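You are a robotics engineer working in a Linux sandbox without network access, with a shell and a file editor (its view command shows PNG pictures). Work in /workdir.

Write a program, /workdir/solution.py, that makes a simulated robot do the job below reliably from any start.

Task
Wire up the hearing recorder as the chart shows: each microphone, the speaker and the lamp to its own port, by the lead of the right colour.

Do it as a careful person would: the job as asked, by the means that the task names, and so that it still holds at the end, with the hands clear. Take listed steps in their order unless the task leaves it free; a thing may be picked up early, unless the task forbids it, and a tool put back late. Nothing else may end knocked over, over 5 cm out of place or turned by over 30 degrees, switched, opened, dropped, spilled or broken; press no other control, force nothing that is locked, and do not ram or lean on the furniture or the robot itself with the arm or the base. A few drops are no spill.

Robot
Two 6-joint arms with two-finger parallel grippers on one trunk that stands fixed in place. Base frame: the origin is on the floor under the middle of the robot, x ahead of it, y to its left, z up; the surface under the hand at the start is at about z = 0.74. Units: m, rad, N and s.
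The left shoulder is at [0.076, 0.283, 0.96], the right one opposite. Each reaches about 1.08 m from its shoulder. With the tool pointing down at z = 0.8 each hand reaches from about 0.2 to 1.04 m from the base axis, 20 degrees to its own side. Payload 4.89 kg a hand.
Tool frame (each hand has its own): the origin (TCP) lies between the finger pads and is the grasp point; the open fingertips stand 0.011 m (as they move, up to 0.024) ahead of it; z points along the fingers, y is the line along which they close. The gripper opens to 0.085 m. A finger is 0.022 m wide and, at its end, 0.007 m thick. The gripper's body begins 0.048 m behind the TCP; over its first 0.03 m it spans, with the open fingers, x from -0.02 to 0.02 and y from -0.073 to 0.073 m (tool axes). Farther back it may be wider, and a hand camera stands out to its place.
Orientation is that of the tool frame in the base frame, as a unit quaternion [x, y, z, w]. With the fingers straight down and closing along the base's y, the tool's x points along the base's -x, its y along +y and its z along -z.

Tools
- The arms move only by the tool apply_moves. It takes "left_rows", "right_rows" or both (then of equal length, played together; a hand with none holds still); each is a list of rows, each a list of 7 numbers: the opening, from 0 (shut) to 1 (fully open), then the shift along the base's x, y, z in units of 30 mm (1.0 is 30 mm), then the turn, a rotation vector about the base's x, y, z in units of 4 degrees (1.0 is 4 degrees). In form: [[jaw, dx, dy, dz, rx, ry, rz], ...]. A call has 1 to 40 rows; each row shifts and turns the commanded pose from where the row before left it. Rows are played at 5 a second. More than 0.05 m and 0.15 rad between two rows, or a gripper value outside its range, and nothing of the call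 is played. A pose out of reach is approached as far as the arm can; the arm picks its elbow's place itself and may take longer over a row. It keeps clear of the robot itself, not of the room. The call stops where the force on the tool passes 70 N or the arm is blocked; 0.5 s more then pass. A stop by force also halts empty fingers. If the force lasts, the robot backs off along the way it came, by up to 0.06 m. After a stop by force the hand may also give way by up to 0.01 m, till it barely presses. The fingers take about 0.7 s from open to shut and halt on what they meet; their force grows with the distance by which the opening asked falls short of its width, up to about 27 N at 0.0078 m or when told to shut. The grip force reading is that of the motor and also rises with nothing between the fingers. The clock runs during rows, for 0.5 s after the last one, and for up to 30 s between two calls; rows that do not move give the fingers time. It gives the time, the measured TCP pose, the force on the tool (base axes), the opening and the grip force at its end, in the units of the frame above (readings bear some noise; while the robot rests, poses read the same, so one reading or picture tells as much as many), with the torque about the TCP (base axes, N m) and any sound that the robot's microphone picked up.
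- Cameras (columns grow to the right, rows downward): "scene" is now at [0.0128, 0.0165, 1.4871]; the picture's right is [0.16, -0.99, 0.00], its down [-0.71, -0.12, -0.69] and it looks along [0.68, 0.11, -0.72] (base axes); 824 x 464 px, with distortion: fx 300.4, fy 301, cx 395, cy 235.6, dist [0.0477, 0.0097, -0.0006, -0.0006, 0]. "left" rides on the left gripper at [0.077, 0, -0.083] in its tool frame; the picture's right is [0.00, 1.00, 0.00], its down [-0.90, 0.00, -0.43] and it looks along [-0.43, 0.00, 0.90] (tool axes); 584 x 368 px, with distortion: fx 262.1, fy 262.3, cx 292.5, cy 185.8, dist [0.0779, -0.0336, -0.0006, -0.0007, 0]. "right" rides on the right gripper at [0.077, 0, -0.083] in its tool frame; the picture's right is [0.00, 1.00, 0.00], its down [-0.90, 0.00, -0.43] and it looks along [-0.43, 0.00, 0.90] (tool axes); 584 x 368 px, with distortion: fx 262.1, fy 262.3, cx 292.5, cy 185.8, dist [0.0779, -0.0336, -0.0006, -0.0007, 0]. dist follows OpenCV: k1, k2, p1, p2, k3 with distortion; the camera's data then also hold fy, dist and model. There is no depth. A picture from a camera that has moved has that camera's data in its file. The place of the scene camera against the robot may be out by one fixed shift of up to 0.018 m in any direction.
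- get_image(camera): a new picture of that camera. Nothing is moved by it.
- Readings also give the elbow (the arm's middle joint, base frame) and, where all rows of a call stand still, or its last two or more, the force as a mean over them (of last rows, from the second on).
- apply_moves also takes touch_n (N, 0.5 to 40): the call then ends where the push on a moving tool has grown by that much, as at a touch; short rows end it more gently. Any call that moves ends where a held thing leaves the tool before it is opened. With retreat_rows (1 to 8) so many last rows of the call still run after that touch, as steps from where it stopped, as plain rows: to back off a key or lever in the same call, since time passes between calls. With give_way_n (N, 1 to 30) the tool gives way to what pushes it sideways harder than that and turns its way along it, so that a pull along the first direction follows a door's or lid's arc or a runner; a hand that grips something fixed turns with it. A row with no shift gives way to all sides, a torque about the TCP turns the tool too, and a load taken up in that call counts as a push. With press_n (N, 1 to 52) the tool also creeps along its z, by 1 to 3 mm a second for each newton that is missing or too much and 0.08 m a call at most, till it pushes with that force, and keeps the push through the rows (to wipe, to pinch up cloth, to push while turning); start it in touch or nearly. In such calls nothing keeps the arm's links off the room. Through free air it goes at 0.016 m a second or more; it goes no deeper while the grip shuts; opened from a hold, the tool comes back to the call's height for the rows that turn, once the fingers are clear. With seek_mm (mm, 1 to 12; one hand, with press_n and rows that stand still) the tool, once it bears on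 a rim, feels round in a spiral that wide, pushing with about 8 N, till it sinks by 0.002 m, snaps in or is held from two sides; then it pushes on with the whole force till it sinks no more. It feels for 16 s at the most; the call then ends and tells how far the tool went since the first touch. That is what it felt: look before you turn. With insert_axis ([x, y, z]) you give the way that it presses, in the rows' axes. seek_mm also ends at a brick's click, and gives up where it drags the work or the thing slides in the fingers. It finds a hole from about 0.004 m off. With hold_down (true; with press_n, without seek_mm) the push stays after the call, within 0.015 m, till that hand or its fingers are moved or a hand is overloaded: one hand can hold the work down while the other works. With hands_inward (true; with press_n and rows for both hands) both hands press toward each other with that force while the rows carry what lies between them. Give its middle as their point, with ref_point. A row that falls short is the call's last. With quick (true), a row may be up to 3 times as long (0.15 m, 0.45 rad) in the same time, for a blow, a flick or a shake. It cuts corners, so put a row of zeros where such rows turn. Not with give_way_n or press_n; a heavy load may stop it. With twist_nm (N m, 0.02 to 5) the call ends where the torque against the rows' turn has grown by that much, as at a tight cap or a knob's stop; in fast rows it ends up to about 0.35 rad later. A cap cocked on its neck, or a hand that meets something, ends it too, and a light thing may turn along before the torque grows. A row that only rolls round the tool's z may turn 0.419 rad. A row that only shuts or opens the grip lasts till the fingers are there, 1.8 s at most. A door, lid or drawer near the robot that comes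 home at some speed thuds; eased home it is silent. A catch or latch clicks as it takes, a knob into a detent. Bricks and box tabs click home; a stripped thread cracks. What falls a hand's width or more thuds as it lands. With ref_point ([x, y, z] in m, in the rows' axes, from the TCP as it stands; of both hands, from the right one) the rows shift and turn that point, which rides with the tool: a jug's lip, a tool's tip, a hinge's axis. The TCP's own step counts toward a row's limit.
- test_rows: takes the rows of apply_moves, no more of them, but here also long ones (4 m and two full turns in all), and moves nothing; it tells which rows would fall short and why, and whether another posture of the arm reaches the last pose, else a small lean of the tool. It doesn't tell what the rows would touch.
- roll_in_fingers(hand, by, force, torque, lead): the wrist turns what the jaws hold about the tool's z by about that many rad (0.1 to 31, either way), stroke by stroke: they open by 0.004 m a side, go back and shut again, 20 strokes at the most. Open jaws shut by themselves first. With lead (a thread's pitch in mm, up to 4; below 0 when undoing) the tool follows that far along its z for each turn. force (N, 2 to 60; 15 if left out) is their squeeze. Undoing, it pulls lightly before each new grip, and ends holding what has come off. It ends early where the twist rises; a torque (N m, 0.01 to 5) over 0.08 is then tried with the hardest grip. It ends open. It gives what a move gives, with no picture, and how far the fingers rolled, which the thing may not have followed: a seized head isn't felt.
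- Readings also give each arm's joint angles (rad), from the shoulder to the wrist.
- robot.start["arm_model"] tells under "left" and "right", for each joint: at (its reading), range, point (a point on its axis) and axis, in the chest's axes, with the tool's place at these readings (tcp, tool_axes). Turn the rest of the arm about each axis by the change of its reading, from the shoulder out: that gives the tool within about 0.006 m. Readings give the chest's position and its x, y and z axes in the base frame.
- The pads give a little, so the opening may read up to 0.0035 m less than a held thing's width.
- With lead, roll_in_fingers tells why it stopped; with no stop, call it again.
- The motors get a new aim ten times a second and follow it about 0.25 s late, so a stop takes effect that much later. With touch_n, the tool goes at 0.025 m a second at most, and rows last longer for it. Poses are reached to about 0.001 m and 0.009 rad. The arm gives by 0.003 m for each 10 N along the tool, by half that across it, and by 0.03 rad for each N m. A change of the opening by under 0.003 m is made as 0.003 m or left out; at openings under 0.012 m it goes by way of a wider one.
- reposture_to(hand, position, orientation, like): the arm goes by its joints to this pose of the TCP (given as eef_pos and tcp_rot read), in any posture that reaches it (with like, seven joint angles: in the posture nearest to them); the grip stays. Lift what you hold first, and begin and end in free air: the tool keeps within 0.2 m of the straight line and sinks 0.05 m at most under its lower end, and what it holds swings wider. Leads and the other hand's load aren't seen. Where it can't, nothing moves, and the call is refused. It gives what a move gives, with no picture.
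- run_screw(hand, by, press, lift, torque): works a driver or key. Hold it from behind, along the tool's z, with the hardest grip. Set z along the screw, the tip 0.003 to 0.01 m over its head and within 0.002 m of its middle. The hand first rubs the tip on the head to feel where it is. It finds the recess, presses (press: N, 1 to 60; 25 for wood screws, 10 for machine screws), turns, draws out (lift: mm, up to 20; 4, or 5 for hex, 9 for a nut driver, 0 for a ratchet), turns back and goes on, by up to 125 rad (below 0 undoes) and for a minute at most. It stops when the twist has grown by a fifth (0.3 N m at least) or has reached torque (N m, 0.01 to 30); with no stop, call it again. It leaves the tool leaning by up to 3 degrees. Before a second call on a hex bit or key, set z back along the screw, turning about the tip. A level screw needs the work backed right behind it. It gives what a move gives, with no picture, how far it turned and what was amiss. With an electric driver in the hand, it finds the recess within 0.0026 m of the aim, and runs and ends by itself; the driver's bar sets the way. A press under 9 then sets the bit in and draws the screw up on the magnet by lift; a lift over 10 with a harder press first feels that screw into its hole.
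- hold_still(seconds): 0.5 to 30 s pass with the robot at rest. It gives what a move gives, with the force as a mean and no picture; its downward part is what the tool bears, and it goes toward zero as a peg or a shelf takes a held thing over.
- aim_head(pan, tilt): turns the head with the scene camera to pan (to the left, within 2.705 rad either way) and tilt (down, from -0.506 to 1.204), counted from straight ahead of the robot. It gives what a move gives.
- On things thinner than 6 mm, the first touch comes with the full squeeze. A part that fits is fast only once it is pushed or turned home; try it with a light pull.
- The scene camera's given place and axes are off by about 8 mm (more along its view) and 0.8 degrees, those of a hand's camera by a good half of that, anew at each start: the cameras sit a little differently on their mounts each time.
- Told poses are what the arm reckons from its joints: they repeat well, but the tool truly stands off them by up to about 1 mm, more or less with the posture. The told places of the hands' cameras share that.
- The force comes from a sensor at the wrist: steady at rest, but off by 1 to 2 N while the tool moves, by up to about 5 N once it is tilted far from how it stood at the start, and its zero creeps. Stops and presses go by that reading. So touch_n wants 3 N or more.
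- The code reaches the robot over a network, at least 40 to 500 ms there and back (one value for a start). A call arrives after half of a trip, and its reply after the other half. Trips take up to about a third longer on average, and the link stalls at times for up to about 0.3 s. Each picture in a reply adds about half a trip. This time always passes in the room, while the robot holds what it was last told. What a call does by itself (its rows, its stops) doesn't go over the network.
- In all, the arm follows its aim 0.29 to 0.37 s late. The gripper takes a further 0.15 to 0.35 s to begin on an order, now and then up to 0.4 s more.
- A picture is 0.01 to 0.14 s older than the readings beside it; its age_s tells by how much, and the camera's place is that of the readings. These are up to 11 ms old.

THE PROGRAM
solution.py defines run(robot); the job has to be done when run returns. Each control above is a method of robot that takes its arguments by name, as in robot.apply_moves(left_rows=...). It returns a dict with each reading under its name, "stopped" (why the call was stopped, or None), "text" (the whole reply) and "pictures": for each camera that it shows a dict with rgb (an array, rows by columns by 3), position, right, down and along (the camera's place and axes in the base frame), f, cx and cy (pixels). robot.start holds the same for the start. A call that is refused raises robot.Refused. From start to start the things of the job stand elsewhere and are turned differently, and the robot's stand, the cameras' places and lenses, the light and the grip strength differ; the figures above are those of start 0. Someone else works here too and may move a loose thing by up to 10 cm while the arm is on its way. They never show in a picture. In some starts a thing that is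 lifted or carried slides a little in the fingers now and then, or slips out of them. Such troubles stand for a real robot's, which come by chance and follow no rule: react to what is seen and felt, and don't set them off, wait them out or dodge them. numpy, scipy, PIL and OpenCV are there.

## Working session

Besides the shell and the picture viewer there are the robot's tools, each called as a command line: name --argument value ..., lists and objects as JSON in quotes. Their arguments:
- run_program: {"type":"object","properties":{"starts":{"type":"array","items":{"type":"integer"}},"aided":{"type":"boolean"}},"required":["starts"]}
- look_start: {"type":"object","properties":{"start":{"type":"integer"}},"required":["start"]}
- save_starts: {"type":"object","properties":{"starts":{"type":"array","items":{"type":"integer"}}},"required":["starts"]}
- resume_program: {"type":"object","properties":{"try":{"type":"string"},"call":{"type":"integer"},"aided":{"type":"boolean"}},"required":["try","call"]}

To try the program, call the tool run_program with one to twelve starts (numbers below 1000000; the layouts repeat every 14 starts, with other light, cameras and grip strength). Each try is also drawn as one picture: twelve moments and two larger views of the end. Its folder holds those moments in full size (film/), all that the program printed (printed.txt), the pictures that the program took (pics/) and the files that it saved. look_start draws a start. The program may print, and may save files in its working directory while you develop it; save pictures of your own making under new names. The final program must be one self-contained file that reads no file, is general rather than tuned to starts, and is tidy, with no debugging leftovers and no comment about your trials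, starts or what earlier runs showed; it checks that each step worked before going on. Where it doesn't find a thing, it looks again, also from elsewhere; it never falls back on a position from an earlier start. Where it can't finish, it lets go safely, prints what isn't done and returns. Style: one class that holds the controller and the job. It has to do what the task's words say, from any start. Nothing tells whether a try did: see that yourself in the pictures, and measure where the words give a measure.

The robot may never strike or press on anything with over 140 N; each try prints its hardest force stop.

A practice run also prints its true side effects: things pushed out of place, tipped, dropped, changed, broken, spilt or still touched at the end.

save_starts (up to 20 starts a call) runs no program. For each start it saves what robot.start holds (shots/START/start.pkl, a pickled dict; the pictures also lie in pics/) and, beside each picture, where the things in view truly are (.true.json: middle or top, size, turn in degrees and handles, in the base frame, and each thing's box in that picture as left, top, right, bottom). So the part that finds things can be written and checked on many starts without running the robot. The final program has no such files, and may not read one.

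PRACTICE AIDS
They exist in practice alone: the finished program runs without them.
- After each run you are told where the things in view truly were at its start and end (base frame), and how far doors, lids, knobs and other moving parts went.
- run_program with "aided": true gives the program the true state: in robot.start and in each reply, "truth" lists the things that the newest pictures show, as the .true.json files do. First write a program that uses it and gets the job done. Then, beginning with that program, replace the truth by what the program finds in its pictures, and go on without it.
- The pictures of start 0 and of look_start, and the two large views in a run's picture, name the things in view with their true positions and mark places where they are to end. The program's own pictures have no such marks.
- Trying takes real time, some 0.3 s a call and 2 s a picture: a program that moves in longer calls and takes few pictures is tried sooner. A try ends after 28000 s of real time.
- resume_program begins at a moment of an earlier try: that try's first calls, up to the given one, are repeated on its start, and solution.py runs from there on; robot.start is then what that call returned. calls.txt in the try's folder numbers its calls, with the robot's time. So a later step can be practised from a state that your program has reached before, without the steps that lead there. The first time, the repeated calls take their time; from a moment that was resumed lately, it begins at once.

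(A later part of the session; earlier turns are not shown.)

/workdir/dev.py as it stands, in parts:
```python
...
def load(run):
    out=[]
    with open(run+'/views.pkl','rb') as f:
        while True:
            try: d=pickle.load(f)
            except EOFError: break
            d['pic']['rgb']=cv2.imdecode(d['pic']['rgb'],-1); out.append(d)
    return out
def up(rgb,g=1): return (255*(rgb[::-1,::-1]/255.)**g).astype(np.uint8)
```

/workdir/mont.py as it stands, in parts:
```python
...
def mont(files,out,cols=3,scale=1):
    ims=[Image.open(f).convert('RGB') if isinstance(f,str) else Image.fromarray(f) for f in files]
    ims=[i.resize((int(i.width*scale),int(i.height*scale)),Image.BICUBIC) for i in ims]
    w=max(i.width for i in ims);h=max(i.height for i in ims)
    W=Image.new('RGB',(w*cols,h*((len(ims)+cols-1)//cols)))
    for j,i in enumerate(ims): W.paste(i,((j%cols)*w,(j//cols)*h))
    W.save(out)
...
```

View /workdir/v/a.png

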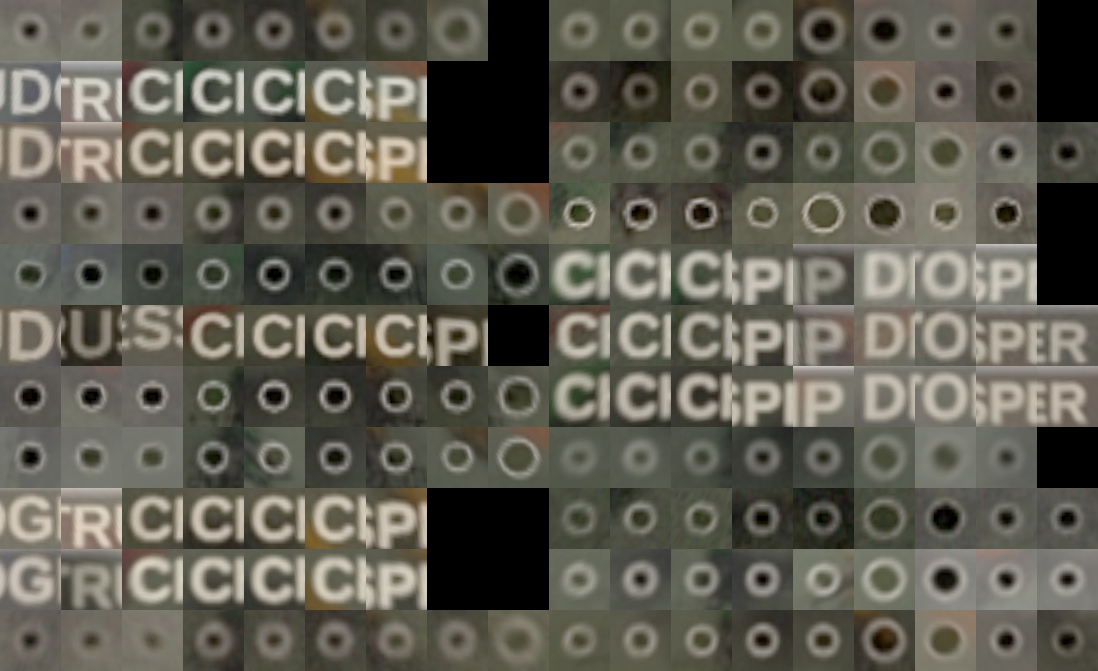

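```bash
cd /workdir && ls -la . src && cat src/a_view.py src/b_path.py
```

```text
.:
total 92
drwxr-xr-x  8 agent agent  4096 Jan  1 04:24 .
drwxr-xr-x 22 root  root   4096 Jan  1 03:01 ..
-rw-r--r--  1 agent agent  2035 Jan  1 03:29 ba0.py
-rw-r--r--  1 agent agent  2304 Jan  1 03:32 ctl.py
-rw-r--r--  1 agent agent   439 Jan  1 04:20 dev.py
-rw-r--r--  1 agent agent  1846 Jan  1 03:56 exp1.py
-rw-r--r--  1 agent agent  1374 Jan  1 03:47 exp2.py
-rw-r--r--  1 agent agent  1524 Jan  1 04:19 exp3.py
-rw-r--r--  1 agent agent   564 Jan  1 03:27 mont.py
drwxr-xr-x  2 agent agent  4096 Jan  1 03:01 pics
-rw-r--r--  1 agent agent  1252 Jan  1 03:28 rect.py
drwxr-xr-x 20 agent agent  4096 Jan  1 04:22 runs
drwxr-xr-x 62 agent agent  4096 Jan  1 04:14 shots
-rw-r--r--  1 agent agent 12189 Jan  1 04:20 solution.py
drwxr-xr-x  2 agent agent  4096 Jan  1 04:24 src
drwxr-xr-x  3 agent agent  4096 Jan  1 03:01 start0
-rw-r--r--  1 agent agent  1245 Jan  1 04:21 t_col.py
-rw-r--r--  1 agent agent   518 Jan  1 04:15 t_dbg.py
-rw-r--r--  1 agent agent   617 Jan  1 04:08 t_mat.py
-rw-r--r--  1 agent agent  1035 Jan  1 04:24 t_sock.py
drwxr-xr-x  2 agent agent  4096 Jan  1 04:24 v

src:
total 32
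drwxr-xr-x 2 agent agent 4096 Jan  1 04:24 .
drwxr-xr-x 8 agent agent 4096 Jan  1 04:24 ..
-rw-r--r-- 1 agent agent 5719 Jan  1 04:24 a_view.py
-rw-r--r-- 1 agent agent  916 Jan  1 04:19 b_path.py
-rw-r--r-- 1 agent agent 4041 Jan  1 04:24 c_sock.py
-rw-r--r-- 1 agent agent 2459 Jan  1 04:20 m_ctl.py
-rw-r--r-- 1 agent agent 1616 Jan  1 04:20 z_dev.py
"""Wires up the hearing recorder as its chart shows.

The hand cameras find the sockets, and the words over them are matched with the words on the chart.
Each plug is then pinched off the mat, measured in the fingers and pushed straight into its socket.
"""
import itertools
from types import SimpleNamespace

import cv2
import numpy as np
from scipy import ndimage
from scipy.optimize import least_squares, linear_sum_assignment
from scipy.spatial.transform import Rotation

HANDS = ("left", "right")
UP = np.array([0.0, 0.0, 1.0])
SURFACE_Z = 0.74
MAX_ROWS = 40
JAW_SPAN = 0.085
RINGS = ((0.0019, 0.0032), (0.0029, 0.0042))


def heading(yaw):
    return np.array([np.cos(yaw), np.sin(yaw), 0.0])


def wrap(angle):
    return (angle + np.pi) % (2 * np.pi) - np.pi


def tool_turn(yaw, lean):
    """Fingers down, then leaning by `lean` toward the heading `yaw`, with the camera behind them."""
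    return Rotation.from_euler("ZY", [yaw, np.pi - lean])


def make_view(picture, mount=np.zeros(6), tool=None):
    """A picture with its camera model.

    `mount` corrects the told camera pose by a shift and a turn in the camera's own axes;
    `tool` is the pose of the hand that took the picture.
    """
    axes = np.array([picture[key] for key in ("right", "down", "along")], float)
    return SimpleNamespace(
        picture=picture, tool=tool, rgb=np.asarray(picture["rgb"], np.uint8),
        position=np.array(picture["position"], float) + mount[:3] @ axes,
        axes=Rotation.from_rotvec(mount[3:]).as_matrix().T @ axes,
        focal=np.array([picture["f"], picture.get("fy", picture["f"])]),
        centre=np.array([picture["cx"], picture["cy"]]),
        dist=np.array(picture.get("dist", np.zeros(5)), float))


def project(view, points):
    local = (np.asarray(points) - view.position) @ view.axes.T
    flat = np.clip(local[..., :2] / np.maximum(local[..., 2:], 1e-3), -3, 3)
    x, y = flat[..., 0], flat[..., 1]
    k1, k2, p1, p2, k3 = view.dist
    r2 = np.minimum(x * x + y * y, 2.5)
    gain = 1 + r2 * (k1 + r2 * (k2 + r2 * k3))
    bent = [x * gain + 2 * p1 * x * y + p2 * (r2 + 2 * x * x), y * gain + p1 * (r2 + 2 * y * y) + 2 * p2 * x * y]
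    return np.stack(bent, -1) * view.focal + view.centre


def rays(view, pixels):
    flat = (np.asarray(pixels, float).reshape(-1, 1, 2) - view.centre) / view.focal
    flat = cv2.undistortPoints(flat, np.eye(3), view.dist).reshape(-1, 2)
    ways = np.c_[flat, np.ones(len(flat))] @ view.axes
    return ways / np.linalg.norm(ways, axis=1, keepdims=True)


def on_plane(view, pixels, point, normal):
    ways = rays(view, pixels)
    return view.position + ways * ((point - view.position) @ normal / (ways @ normal))[:, None]


def warp(view, image, points):
    """The picture-sized `image`, sampled at a grid of points in the room; zero outside the picture."""
    pixels = project(view, points).astype(np.float32)
    return cv2.remap(image, pixels[..., 0], pixels[..., 1], cv2.INTER_LINEAR)


def grid(middle, right, down, width, height, step):
    """Points of a plane, `step` apart, as the rows and columns of a picture of it."""
    across, along = (step * np.arange(-round(size / step / 2), round(size / step / 2) + 1) for size in (width, height))
    return middle + along[:, None, None] * down + across[None, :, None] * right


def tint(rgb):
    """Red and blue against green, as logarithms: a colour without its brightness."""
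    level = np.log(np.asarray(rgb, np.float32) + 8)
    return level[..., [0, 2]] - level[..., 1:2]


def is_pale(rgb, floor):
    """Where a picture has the mat's pale grey-green and is brighter than `floor`."""
    return (rgb[..., 1] > floor) & (np.abs(tint(rgb) - (0, -0.18)).max(-1) < 0.17)


def find_mat(view):
    """The pale mat under the leads in a scene picture: the middle of its far edge, its heading and its width."""
    step = 0.004
    points = grid(np.array([0.8, 0, SURFACE_Z]), heading(np.pi / 2), heading(0), 2.0, 1.2, step)
    rgb = cv2.GaussianBlur(warp(view, view.rgb, points), (0, 0), 0.8)
    found = []
    for floor in (90, 120, 150):
        pale = cv2.morphologyEx(is_pale(rgb, floor).astype(np.uint8), cv2.MORPH_OPEN, np.ones((3, 3)))
        pale = cv2.morphologyEx(pale, cv2.MORPH_CLOSE, np.ones((3, 7)))
        parts, count = ndimage.label(cv2.morphologyEx(pale, cv2.MORPH_OPEN, np.ones((25, 15))))
        for label in range(1, count + 1):
            part = points[parts == label]
            bounds = {a: [np.percentile(part @ heading(b), [1, 99]) for b in (a, a + np.pi / 2)]
                      for a in np.radians(np.arange(-40, 40, 0.5))}
            yaw = min(bounds, key=lambda a: np.prod(np.diff(bounds[a])))
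            (near, far), (right, left) = bounds[yaw]
            filled = len(part) * step ** 2 / ((far - near) * (left - right))
            if 0.15 < far - near < 0.35 and left - right > 0.6 and filled > 0.7:
                middle = far * heading(yaw) + (left + right) / 2 * heading(yaw + np.pi / 2) + SURFACE_Z * UP
                found.append((filled * (left - right), middle, yaw, left - right))
    return max(found, key=lambda f: f[0])[1:] if found else None


def find_mat_edge(view, guess, yaw):
    """The point of the mat's far edge that lies ahead of or behind `guess`, from a hand picture."""
    points = grid(guess - 0.04 * heading(yaw), heading(yaw + np.pi / 2), heading(yaw), 0.3, 0.26, 0.002)
    share = is_pale(warp(view, view.rgb, points), 70).mean(1)
    drop = np.array([share[row - 25:row].mean() - share[row:row + 6].mean() for row in range(25, len(share) - 6)])
    good = np.flatnonzero(drop > 0.4)
    if not len(good):
        return None
    return points[25 + good[0] + drop[good[0]:good[0] + 8].argmax()].mean(0)


# Paths

def between(start, end, step):
    """Poses from `start` (left out) to `end`, easing in and out, at most about `step` apart."""
    shift, swing = end[0] - start[0], (end[1] * start[1].inv()).as_rotvec()
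    count = int(np.ceil(1.3 * max(np.linalg.norm(shift) / step, np.linalg.norm(swing) / 0.13, 0.1)))
    even = np.arange(1, count + 1) / count
    shares = even - 0.3 * np.sin(2 * np.pi * even) / (2 * np.pi)
    return [(start[0] + share * shift, Rotation.from_rotvec(share * swing) * start[1]) for share in shares]


def to_rows(path, jaw):
    return [[float(jaw), *map(float, (b[0] - a[0]) / 0.03), *map(float, (b[1] * a[1].inv()).as_rotvec(degrees=True) / 4)]
            for a, b in zip(path, path[1:])]


def nearest_on_path(path, place):
    fine = [pose for a, b in zip(path, path[1:]) for pose in between(a, b, 0.0002)]
    return min(fine, key=lambda pose: np.linalg.norm(pose[0] - place))
```

```bash
cd /workdir && cat src/m_ctl.py src/z_dev.py src/c_sock.py exp3.py dev.py t_sock.py
```

```text
class Wiring:
    """Drives the two arms and does the job."""

    def __init__(self, robot):
        self.robot = robot
        self.reply = robot.start
        self.aim = {hand: self.pose(hand) for hand in HANDS}
        self.jaw = dict.fromkeys(HANDS, 1.0)
        self.mount = {hand: np.zeros(6) for hand in HANDS}
        self.sounds = []

    # Controller

    def pose(self, hand):
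        return np.array(self.reply[f"{hand}_eef_pos"]), Rotation.from_quat(self.reply[f"{hand}_tcp_rot"])

    def force(self, hand):
        return np.array(self.reply[f"{hand}_wrist_force"])

    def play(self, hand, poses, rest=0, **options):
        """Takes the hand through the poses, one a row, then rests for some rows. False if it was stopped."""
        poses = list(poses)
        poses += [poses[-1] if poses else self.aim[hand]] * rest
        for first in range(0, len(poses), MAX_ROWS):
            path = [self.aim[hand]] + poses[first:first + MAX_ROWS]
            self.reply = self.robot.apply_moves(**{f"{hand}_rows": to_rows(path, self.jaw[hand])}, **options)
            self.sounds += [line for line in self.reply["text"].splitlines() if line.startswith("heard")]
            place, turn = self.pose(hand)
            if self.reply["stopped"]:
                self.aim[hand] = nearest_on_path(path, place) if "row's line" in self.reply["stopped"] else (place, turn)
                return False
            self.aim[hand] = path[-1]
        return True

    def move(self, hand, *stops, step=0.035, rest=0, **options):
        """Goes through the poses `stops` on straight lines. False if it was stopped or fell short."""
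        poses = [pose for a, b in zip((self.aim[hand],) + stops, stops) for pose in between(a, b, step)]
        if not self.play(hand, poses, rest, **options):
            return False
        place, turn = self.pose(hand)
        if np.linalg.norm(place - stops[-1][0]) > 0.006 or (turn * stops[-1][1].inv()).magnitude() > 0.05:
            self.aim[hand] = place, turn
            return False
        return True

    def set_jaw(self, hand, width):
        self.jaw[hand] = width / JAW_SPAN
        self.play(hand, [], rest=3)
        return self.reply[f"{hand}_grip_width"]

    def look(self, camera):
        picture = self.robot.get_image(camera=camera)["pictures"][camera]
        if camera == "scene":
            return make_view(picture)
        return make_view(picture, self.mount[camera], self.pose(camera))


import pickle, sys
def log(*a):
    with open('log.txt', 'a') as f: print(*a, file=f)
np.set_printoptions(precision=4, suppress=True, linewidth=200)
class Spy:
    def __init__(self, r): self.r = r; self.truth = None
    def __getattr__(self, k): return getattr(self.r, k)
    def get_image(self, **k):
        o = self.r.get_image(**k); self.truth = o.get('truth'); return o
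class Dev(Wiring):
    n = 0
    def __init__(self, robot): super().__init__(Spy(robot))
    def look(self, camera, tag=None):
        v = super().look(camera)
        tag = tag or sys._getframe(1).f_code.co_name
        p = dict(v.picture); p['rgb'] = cv2.imencode('.png', v.rgb)[1]
        Dev.n += 1
        with open('views.pkl', 'ab') as f:
            pickle.dump(dict(n=Dev.n, tag=tag, cam=camera, pic=p, tool=v.tool, mount=self.mount.get(camera), truth=self.robot.truth, width=self.reply.get(camera + '_grip_width'), ctx=getattr(self, 'ctx', None)), f)
        log('  look', Dev.n, camera, tag)
        return v
    def play(self, hand, poses, rest=0, **o):
        r = super().play(hand, poses, rest, **o); L = self.reply
        f = sys._getframe(1); f = f.f_back if f.f_code.co_name in ('move', 'set_jaw') else f
        log('   ', L['time'], f.f_code.co_name, hand[0], 'at', np.array(L[hand + '_eef_pos']), 'err', np.round(1000 * (self.pose(hand)[0] - self.aim[hand][0]), 1), 'F', L[hand + '_wrist_force'], 'T', L[hand + '_torque'], 'w', L[hand + '_grip_width'], (L['stopped'] or '')[:140], [l for l in L['text'].splitlines() if not l.startswith(('left', 'right', 'chest', 'head', 'time', 'stopped'))] or '')
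        return r


# Sockets

def find_rings(view, middle, yaw, width, height, least=0.6):
    """Sockets (a dark hole in a light ring) on the upright plane through `middle`: pixels and scores."""
    step = 0.0003
    points = grid(middle, heading(yaw - np.pi / 2), -UP, width + 0.012, height + 0.012, step)
    face = warp(view, np.sqrt(view.rgb.mean(-1, dtype=np.float32) + 4), points)
    radius = np.hypot(*np.mgrid[-18:19, -18:19]) * step
    window = (radius < 0.0055).astype(np.float32)
    score = np.zeros(np.subtract(face.shape, 36), np.float32)
    for (hole, rim), depth in itertools.product(RINGS, (0.5, 3.0)):
        model = np.where(radius < hole, -depth, radius < rim).astype(np.float32)
        model = cv2.GaussianBlur(model, (0, 0), 1.6)
        match = cv2.matchTemplate(face, model, cv2.TM_CCOEFF_NORMED, mask=window)
        score = np.maximum(score, np.nan_to_num(match, posinf=0))
    score[cv2.erode(face, np.ones((25, 25)))[18:-18, 18:-18] < 1.9] = 0
    spots = np.argwhere((score > least) & (score == cv2.dilate(score, np.ones((15, 15)))))
    spots = [(r, c) for r, c in spots if 0 < r < score.shape[0] - 1 and 0 < c < score.shape[1] - 1]
    places = []
    for row, col in spots:
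        down, right = peak_offset(score[row - 1:row + 2, col]), peak_offset(score[row, col - 1:col + 2])
        places.append(points[row + 18, col + 18] + step * (right * heading(yaw - np.pi / 2) - down * UP))
    return project(view, np.reshape(places, (-1, 3))), np.array([score[spot] for spot in spots])


def peak_offset(three):
    return 0.5 * (three[0] - three[2]) / min(three[0] - 2 * three[1] + three[2], -1e-9)


def triangulate(sightings):
    """The point nearest to the rays of (view, pixel) pairs, and its worst miss in pixels."""
    across = [np.eye(3) - np.outer(way, way) for way in (rays(view, pixel)[0] for view, pixel in sightings)]
    pull = sum(m @ view.position for m, (view, _) in zip(across, sightings))
    point = np.linalg.lstsq(sum(across), pull, rcond=None)[0]
    return point, max(np.linalg.norm(project(view, point) - pixel) for view, pixel in sightings)


def track_sockets(views, edge, yaw):
    """The row of sockets over the mat's far edge: for each socket, its (view number, pixel) sightings."""
    ahead, left = heading(yaw), heading(yaw + np.pi / 2)
    seen = []
    for number, view in enumerate(views):
        middle = edge + ((view.position - edge) @ left) * left + 0.03 * UP
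        seen += [(number, pixel) for pixel in find_rings(view, middle, yaw, 0.32, 0.05)[0]]
    if len(seen) < 4:
        return []
    number = np.array([n for n, _ in seen])
    origin = np.array([views[n].position for n in number])
    way = np.array([rays(views[n], pixel)[0] for n, pixel in seen])

    def groups(depth):
        """Sightings whose rays meet on the upright plane `depth` behind the edge, at the commonest height."""
        hits = origin + way * (((edge - origin) @ ahead + depth) / (way @ ahead))[:, None]
        close = (np.linalg.norm(hits[:, None] - hits, axis=-1) < 0.003) & (number[:, None] != number)
        level = np.abs(hits[:, None, 2] - hits[:, 2]) < 0.002
        votes = level @ close.sum(1)
        row = level[votes.argmax()] & close.any(1)
        return votes.max(), hits, row

    _, hits, row = max((groups(depth) for depth in np.arange(-0.035, 0.025, 0.001)), key=lambda g: g[0])
    if not row.any():
        return []
    members = np.flatnonzero(np.abs(hits[:, 2] - np.median(hits[row, 2])) < 0.0045)
    members = members[np.argsort(-hits[members] @ left)]
    tracks = []
    for group in np.split(members, 1 + np.flatnonzero(np.abs(np.diff(hits[members] @ left)) > 0.012)):
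        for count in range(len(group), 1, -1):
            fits = [(triangulate([(views[seen[i][0]], seen[i][1]) for i in some])[1], some)
                    for some in itertools.combinations(group, count) if len(set(number[list(some)])) == count]
            if fits and min(fits)[0] < 4:
                tracks.append([seen[i] for i in min(fits)[1]])
                break
    return tracks
def run(robot):
    c=Dev(robot)
    mid,yaw,width=find_mat(make_view(robot.start['pictures']['scene']))
    fw,sd=heading(yaw),heading(yaw+np.pi/2)
    E={}
    for h,sg in zip(HANDS,(1,-1)):
        c.move(h,(mid-.26*fw+sg*.3*sd+.26*UP,tool_turn(yaw,0)))
    for h,sg in zip(HANDS,(1,-1)):
        c.move(h,(mid-.15*fw+sg*.2*sd+.2*UP,tool_turn(yaw,np.radians(12))),rest=1)
        v=c.look(h,'over'); E[h]=find_mat_edge(v,mid+sg*.2*sd,yaw); log(E[h]); log(list(c.reply))
        c.move(h,(E[h]-.23*fw+.13*UP,tool_turn(yaw,0)),rest=1); c.look(h,'finger')
        c.move(h,(E[h]-.23*fw+sg*.04*sd+.10*UP,tool_turn(yaw,0)),rest=1); c.look(h,'finger')
        c.move(h,(mid-.3*fw+sg*.38*sd+.24*UP,tool_turn(yaw,0)))
    d=E['left']-E['right']; yaw=np.arctan2(d[1],d[0])-np.pi/2; mid=(E['left']+E['right'])/2
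    fw,sd=heading(yaw),heading(yaw+np.pi/2); log('frame',mid,np.degrees(yaw))
    for h,sg in zip(HANDS,(1,-1)):
        for k,s in enumerate([.36,.28,.2,.12,.05,-.02]):
            b,z,l,y=[(.05,.09,35,0),(.055,.10,25,-12*sg),(.05,.09,35,0),(.055,.10,25,12*sg),(.05,.09,35,0),(.055,.10,30,-12*sg)][k]
            c.move(h,(mid-b*fw+sg*s*sd+z*UP,tool_turn(yaw+np.radians(y),np.radians(l))),rest=2); c.look(h,'station')
        c.move(h,(mid-.08*fw+.24*UP,tool_turn(yaw,np.radians(55))),rest=1); c.look(h,'chart')
        c.move(h,(mid+.0*fw+.26*UP,tool_turn(yaw,np.radians(55))),rest=1); c.look(h,'chart')
        c.move(h,(mid-.1*fw+.26*UP,tool_turn(yaw,np.radians(40))),(mid-.3*fw+sg*.38*sd+.24*UP,tool_turn(yaw,0)))
import pickle,glob,cv2,numpy as np
from mont import mont
np.set_printoptions(precision=4,suppress=True,linewidth=200)
def load(run):
    out=[]
    with open(run+'/views.pkl','rb') as f:
        while True:
            try: d=pickle.load(f)
            except EOFError: break
            d['pic']['rgb']=cv2.imdecode(d['pic']['rgb'],-1); out.append(d)
    return out
def up(rgb,g=1): return (255*(rgb[::-1,::-1]/255.)**g).astype(np.uint8)
from dev import *
import re,time
for f in ['a_view','c_sock']: exec(open(f'src/{f}.py').read())
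def frame(R):
    l=[l for l in open(R+'/log.txt') if l.startswith('frame')][0]; n=list(map(float,re.findall(r'-?\d+\.?\d*',l))); return np.array(n[:3]),np.radians(n[3])
RUNS=[r[:-10] for r in sorted(glob.glob('runs/01[12]*/views.pkl'))]
if __name__=='__main__':
  P=[]
  for R in RUNS:
    D=load(R); e,yaw=frame(R)
    for h in HANDS:
        V=[make_view(d['pic']) for d in D if d['tag']=='station' and d['cam']==h]
        t=time.time();T=track_sockets(V,e,yaw)
        X=[triangulate([(V[n],p) for n,p in t_]) for t_ in T]
        print(R[5:],h[0],round(time.time()-t,1),' '.join(f'{x[0][1]:.3f}/{x[0][2]*1000:.0f}({len(t_)},{x[1]:.1f})' for x,t_ in zip(X,T)))
        row=[]
        for x,t_ in zip(X,T):
            n,p=t_[len(t_)//2]; c=on_plane(V[n],p,x[0],heading(yaw))[0]
            row.append(up(warp(V[n],V[n].rgb,grid(c,heading(yaw+np.pi/2),UP,.012,.012,.0002)),.6))
        P.append(np.hstack(row))
  mont(P,'v/a.png',2,1)
```

```bash
cd /workdir && cat mont.py exp1.py ctl.py; rm -f v/a.png; python t_sock.py
```

```text
import sys,numpy as np
from PIL import Image
def mont(files,out,cols=3,scale=1):
    ims=[Image.open(f).convert('RGB') if isinstance(f,str) else Image.fromarray(f) for f in files]
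    ims=[i.resize((int(i.width*scale),int(i.height*scale)),Image.BICUBIC) for i in ims]
    w=max(i.width for i in ims);h=max(i.height for i in ims)
    W=Image.new('RGB',(w*cols,h*((len(ims)+cols-1)//cols)))
    for j,i in enumerate(ims): W.paste(i,((j%cols)*w,(j//cols)*h))
    W.save(out)
if __name__=='__main__': mont(sys.argv[4:],sys.argv[1],int(sys.argv[2]),float(sys.argv[3]))
S=dict(JUDGE=.425,TRUSTEE=.3375,WITNESS=.250,CH1=.170,CH2=.132,CH3=.094,CH4=.056,SPK=.018,LAMPP=-.020,LAMP=-.100,DEBTOR=-.1875,SPEAKER=-.275)
def plugs(c,h,col):
    r=c.r.get_image(camera=h)
    return [t for t in r['truth'] if t['name']==col+' plug' and t['centre'][0]<.812]
def do(c,h,col,y,sock):
    log('=====',col,y,sock)
    P=20
    c.go(h,[.78,y,.83],ori(0,P),jaw=.3,hold=1)
    T=plugs(c,h,col);log(T)
    t=min(T,key=lambda t:abs(t['centre'][1]-y)) if T else dict(centre=[.7755,y,.756],yaw=-90)
    a=t['yaw']+90; u=np.array([np.cos(np.radians(a)),np.sin(np.radians(a)),0])
    off=.0085-(.002 if col=='orange' else 0)
    g=np.array(t['centre'])-off*u; g[2]=.7772
    R=ori(a,P)
    c.go(h,g+[0,0,.04],R,hold=1);c.pic(h)
    c.go(h,g,R,step=.005,touch_n=6);c.go(h,g,R,hold=1) if not c.last['stopped'] else None
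    c.go(h,jaw=0,hold=3);c.pic(h)
    c.go(h,g+[-.005,0,.045],R,step=.02)
    R=ori(0,P)
    c.go(h,[.775,S[sock],.822],R,step=.025)
    c.go(h,[.79,S[sock],.7972],R,step=.02,hold=1)
    c.go(h,[.794,S[sock],.7972],R,step=.02,hold=1);c.pic(h)
    c.rel(h,[.012+(.004 if col=='orange' else 0),0,0],n=6)
    c.rel(h,[.014-(.004 if col=='orange' else 0),0,0],n=7)
    c.rel(h,[-.003,0,0])
    c.go(h,jaw=.26,hold=3)
    c.go(h,c.pos(h)+[-.015,0,.05],R)
    c.go(h,[.70,.27 if h=='left' else -.11,.93],ori(0,0),jaw=1,hold=1);c.pic(h,f'o{c.k:02d}');c.k+=1
def run(robot):
    c=C(robot);c.k=0
    c.go('right',[.55,-.3,1.0])
    for a in [('green',.104,'CH3'),('green',.176,'TRUSTEE'),('red',.234,'CH1'),('blue',.364,'CH2'),('blue',.436,'WITNESS'),('red',.306,'JUDGE')]: do(c,'left',*a)
    c.go('left',[.55,.4,1.0])
    for a in [('yellow',.046,'CH4'),('yellow',-.026,'DEBTOR'),('orange',-.084,'LAMPP'),('orange',-.156,'LAMP'),('white',-.286,'SPEAKER'),('white',-.214,'SPK')]: do(c,'right',*a)
    c.go('right',[.55,-.3,1.0])
import numpy as np, cv2, pickle
from scipy.spatial.transform import Rotation as Rot
DOWN=Rot.from_quat([0,1,0,0])
def ori(yaw=0,pitch=0):
    return Rot.from_euler('z',yaw,degrees=True)*Rot.from_euler('y',-pitch,degrees=True)*DOWN
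def log(*a):
    with open('log.txt','a') as f: print(*a,file=f)
class C:
    def __init__(s,robot):
        s.r=robot; s.last=robot.start; s.jaw={'left':1.,'right':1.}; s.n=0
    def pos(s,h): return np.array(s.last[h+'_eef_pos'])
    def rot(s,h): return Rot.from_quat(s.last[h+'_tcp_rot'])
    def go(s,h,p=None,R=None,jaw=None,step=.04,hold=0,**kw):
        if jaw is not None: s.jaw[h]=jaw
        d=np.zeros(3) if p is None else np.array(p)-s.pos(h)
        w=np.zeros(3) if R is None else (R*s.rot(h).inv()).as_rotvec()
        n=int(max(1,np.ceil(np.linalg.norm(d)/step),np.ceil(np.linalg.norm(w)/.12)))
        rows=[[s.jaw[h],*(d/n/.03),*(np.degrees(w)/n/4)]]*n+[[s.jaw[h],0,0,0,0,0,0]]*hold
        s.last=s.r.apply_moves(**{h+'_rows':[list(map(float,r)) for r in rows]},**kw)
        L=s.last
        log(h,'t',L['time'],'want',None if p is None else np.round(p,4),'got',L[h+'_eef_pos'],L[h+'_tcp_rot'],'F',L[h+'_wrist_force'],'w',L[h+'_grip_width'],(L['stopped'] or '')[:90],'mean',L.get(h+'_mean force'),[l for l in L['text'].split('\n') if not l.startswith(('left','right','chest','head','time','stopped'))])
        return L
    def pic(s,c,name=None):
        r=s.r.get_image(camera=c); p=r['pictures'][c]
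        s.n+=1
        pickle.dump(dict(p,tcp=s.pos(c) if c!='scene' else None,rot=s.rot(c).as_matrix() if c!='scene' else None),open(f'p_{name or s.n}.pkl','wb'))
        return p
    def rel(s,h,d,n=1,hold=2,jaw=None,**kw):
        if jaw is not None: s.jaw[h]=jaw
        rows=[[s.jaw[h],*(np.array(d)/n/.03),0,0,0]]*n+[[s.jaw[h],0,0,0,0,0,0]]*hold
        L=s.last=s.r.apply_moves(**{h+'_rows':[list(map(float,r)) for r in rows]},**kw)
        log('rel',np.round(np.array(d)*1000,1),L[h+'_eef_pos'],L[h+'_tcp_rot'],'F',L[h+'_wrist_force'],'T',L[h+'_torque'],L[h+'_grip_width'],(L['stopped'] or '')[:90],[l for l in L['text'].split('\n') if not l.startswith(('left','right','chest','head','time','stopped'))])
        return L
    def tr(s,name):
        log([(t['centre'],t.get('yaw'),t.get('tilt')) for t in s.last['truth'] if t['name']==name])
011_start0 l 0.7 0.332/772(2,0.4) 0.244/772(4,2.2) 0.165/772(4,1.3) 0.127/772(4,1.2) 0.088/771(3,0.8) 0.050/771(3,0.8) 0.012/771(2,0.7) -0.027/772(2,0.7)
011_start0 r 0.7 0.137/770(2,1.0) 0.099/769(3,1.5) 0.060/769(3,1.5) 0.021/767(4,2.6) -0.017/771(4,2.0) -0.096/772(4,2.5) -0.183/771(4,1.9) -0.271/771(3,2.1)
012_start14 l 0.7 0.423/793(3,1.6) 0.350/794(3,1.4) 0.176/793(4,1.5) 0.138/793(4,1.7) 0.100/792(3,0.7) 0.062/792(3,0.9) 0.015/794(2,0.3)
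012_start14 r 0.7 0.132/780(2,0.6) 0.094/780(3,1.1) 0.056/780(3,1.1) 0.018/780(3,1.1) -0.020/780(4,1.1) -0.100/779(4,1.4) -0.187/779(3,0.9) -0.275/780(2,0.7)
012_start16 l 0.7 0.488/782(3,2.0) 0.408/791(3,1.7) 0.233/790(4,3.8) 0.195/790(4,3.4) 0.157/792(3,1.6) 0.120/792(3,1.7) 0.074/793(2,1.0)
012_start16 r 0.7 0.223/772(2,0.7) 0.184/772(2,0.7) 0.146/771(3,1.0) 0.108/771(3,0.9) 0.069/772(4,1.4) 0.031/772(4,1.4) -0.049/773(4,0.8) -0.135/772(3,0.9) -0.223/773(2,0.8)
012_start17 l 0.7 0.426/778(2,1.2) 0.338/777(3,1.1) 0.251/777(4,2.0) 0.171/778(4,2.6) 0.133/777(4,2.0) 0.095/779(3,1.3) 0.058/778(3,1.1) 0.020/778(2,0.5) -0.018/777(2,0.5)
012_start17 r 0.7 0.137/773(2,0.8) 0.100/772(3,1.3) 0.062/772(3,1.3) 0.023/772(4,1.8) -0.015/772(4,1.9) -0.094/772(4,0.9) -0.181/772(4,1.4) -0.270/772(3,1.2)
012_start19 l 0.7 0.370/770(2,1.8) 0.282/771(3,1.6) 0.195/772(3,0.8) 0.116/771(4,2.3) 0.078/771(4,1.9) 0.039/769(3,1.3) 0.001/770(3,1.3) -0.038/770(3,1.3) -0.076/770(2,0.9)
012_start19 r 0.7 0.087/796(2,0.6) 0.049/796(2,0.6) 0.013/794(3,1.3) -0.035/795(3,0.9) -0.167/796(4,0.7) -0.219/794(4,0.9) -0.253/794(3,0.6) -0.313/795(2,0.5)
012_start35 l 0.7 0.386/788(2,0.1) 0.295/791(3,2.2) 0.183/795(4,3.0) 0.128/797(3,4.0) 0.090/800(3,3.6) 0.054/800(3,3.6) 0.017/800(3,3.6) -0.035/791(2,0.8)
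012_start35 r 0.7 0.087/794(2,0.3) 0.051/793(2,0.4) 0.013/793(3,0.6) -0.034/794(3,0.6) -0.167/793(4,1.9) -0.218/792(4,2.6) -0.252/792(3,1.5) -0.311/793(3,1.6) -0.350/793(2,0.7)
012_start41 l 0.7 0.274/774(2,0.9) 0.186/775(3,1.1) 0.099/776(4,0.7) 0.019/776(4,1.4) -0.019/775(4,1.4) -0.057/775(3,1.0) -0.096/775(3,1.0) -0.134/775(2,1.0) -0.172/775(2,1.0)
012_start41 r 0.7 -0.012/796(2,1.1) -0.049/796(2,1.1) -0.086/796(2,1.2) -0.130/798(3,3.9) -0.261/794(3,2.7) -0.314/793(3,2.3) -0.348/793(3,2.6) -0.408/794(3,3.3) -0.446/796(2,2.2)
012_start50 l 0.7 0.423/766(3,2.0) 0.335/767(3,2.2) 0.247/767(4,1.6) 0.168/767(4,2.7) 0.130/768(4,2.7) 0.092/768(3,1.9) 0.054/768(3,2.0) 0.016/769(2,1.6) -0.021/769(2,1.8)
012_start50 r 0.7 0.164/783(2,1.3) 0.128/782(2,1.2) 0.091/783(3,3.3) 0.055/783(3,2.8) 0.018/782(3,2.5) -0.020/780(4,2.9) -0.100/778(4,2.5) -0.188/779(3,2.5)
012_start52 l 0.7 0.363/791(3,1.6) 0.299/793(3,1.4) 0.126/791(4,1.8) 0.088/791(4,2.0) 0.049/789(3,1.4) 0.010/790(3,1.5) -0.037/791(2,0.6)
012_start52 r 0.7 0.114/773(2,0.1) 0.076/773(2,0.1) 0.038/772(3,1.9) -0.001/772(3,1.8) -0.039/773(4,1.9) -0.077/773(4,1.9) -0.157/774(4,1.8) -0.244/774(3,0.8) -0.332/772(2,0.5)
012_start54 l 0.7 0.414/789(3,0.9) 0.350/791(3,0.4) 0.176/790(4,0.9) 0.138/790(4,0.8) 0.100/790(3,0.7) 0.062/790(3,0.8) 0.016/791(2,0.3)
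012_start54 r 0.7 0.160/783(2,1.0) 0.124/782(2,0.9) 0.087/783(3,1.4) 0.050/783(3,1.5) 0.012/781(4,2.0) -0.026/781(4,1.7) -0.107/780(4,2.3) -0.193/780(3,2.3) -0.281/781(2,1.9)
012_start57 l 0.7 0.424/771(3,1.0) 0.336/772(3,1.0) 0.248/772(4,0.7) 0.169/772(4,0.9) 0.131/772(4,0.9) 0.093/772(3,0.8) 0.055/772(3,0.8) 0.017/772(2,0.7) -0.021/772(2,0.8)
012_start57 r 0.7 0.166/781(2,1.0) 0.129/781(2,1.0) 0.092/782(3,2.0) 0.055/782(3,1.7) 0.018/780(4,2.2) -0.020/780(4,1.8) -0.100/779(4,1.4) -0.188/779(3,1.8) -0.276/780(2,1.4)
```

View /workdir/v/a.png

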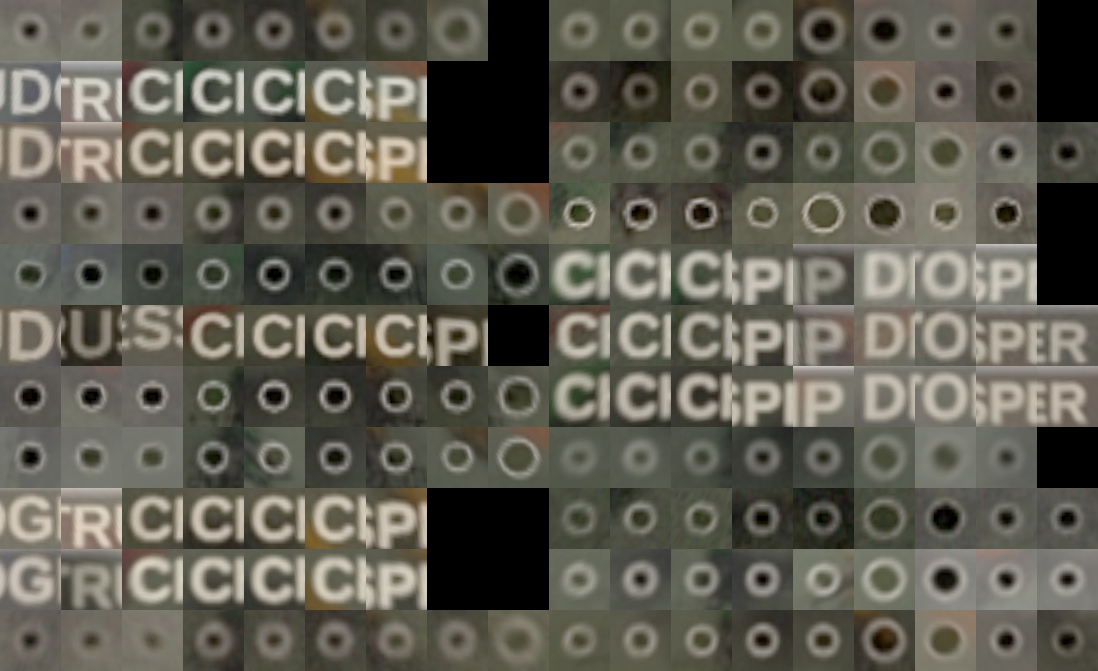

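```bash
cd /workdir && cat > t_v.py <<'E'
from dev import *
import sys
D=load(sys.argv[1]); tag=sys.argv[2]; cam=sys.argv[3]
mont([up(d['pic']['rgb']) for d in D if d['tag']==tag and d['cam']==cam],'v/b.png',3,1)
E
python t_v.py runs/011_start0 station left
```

```text
(no output)
```

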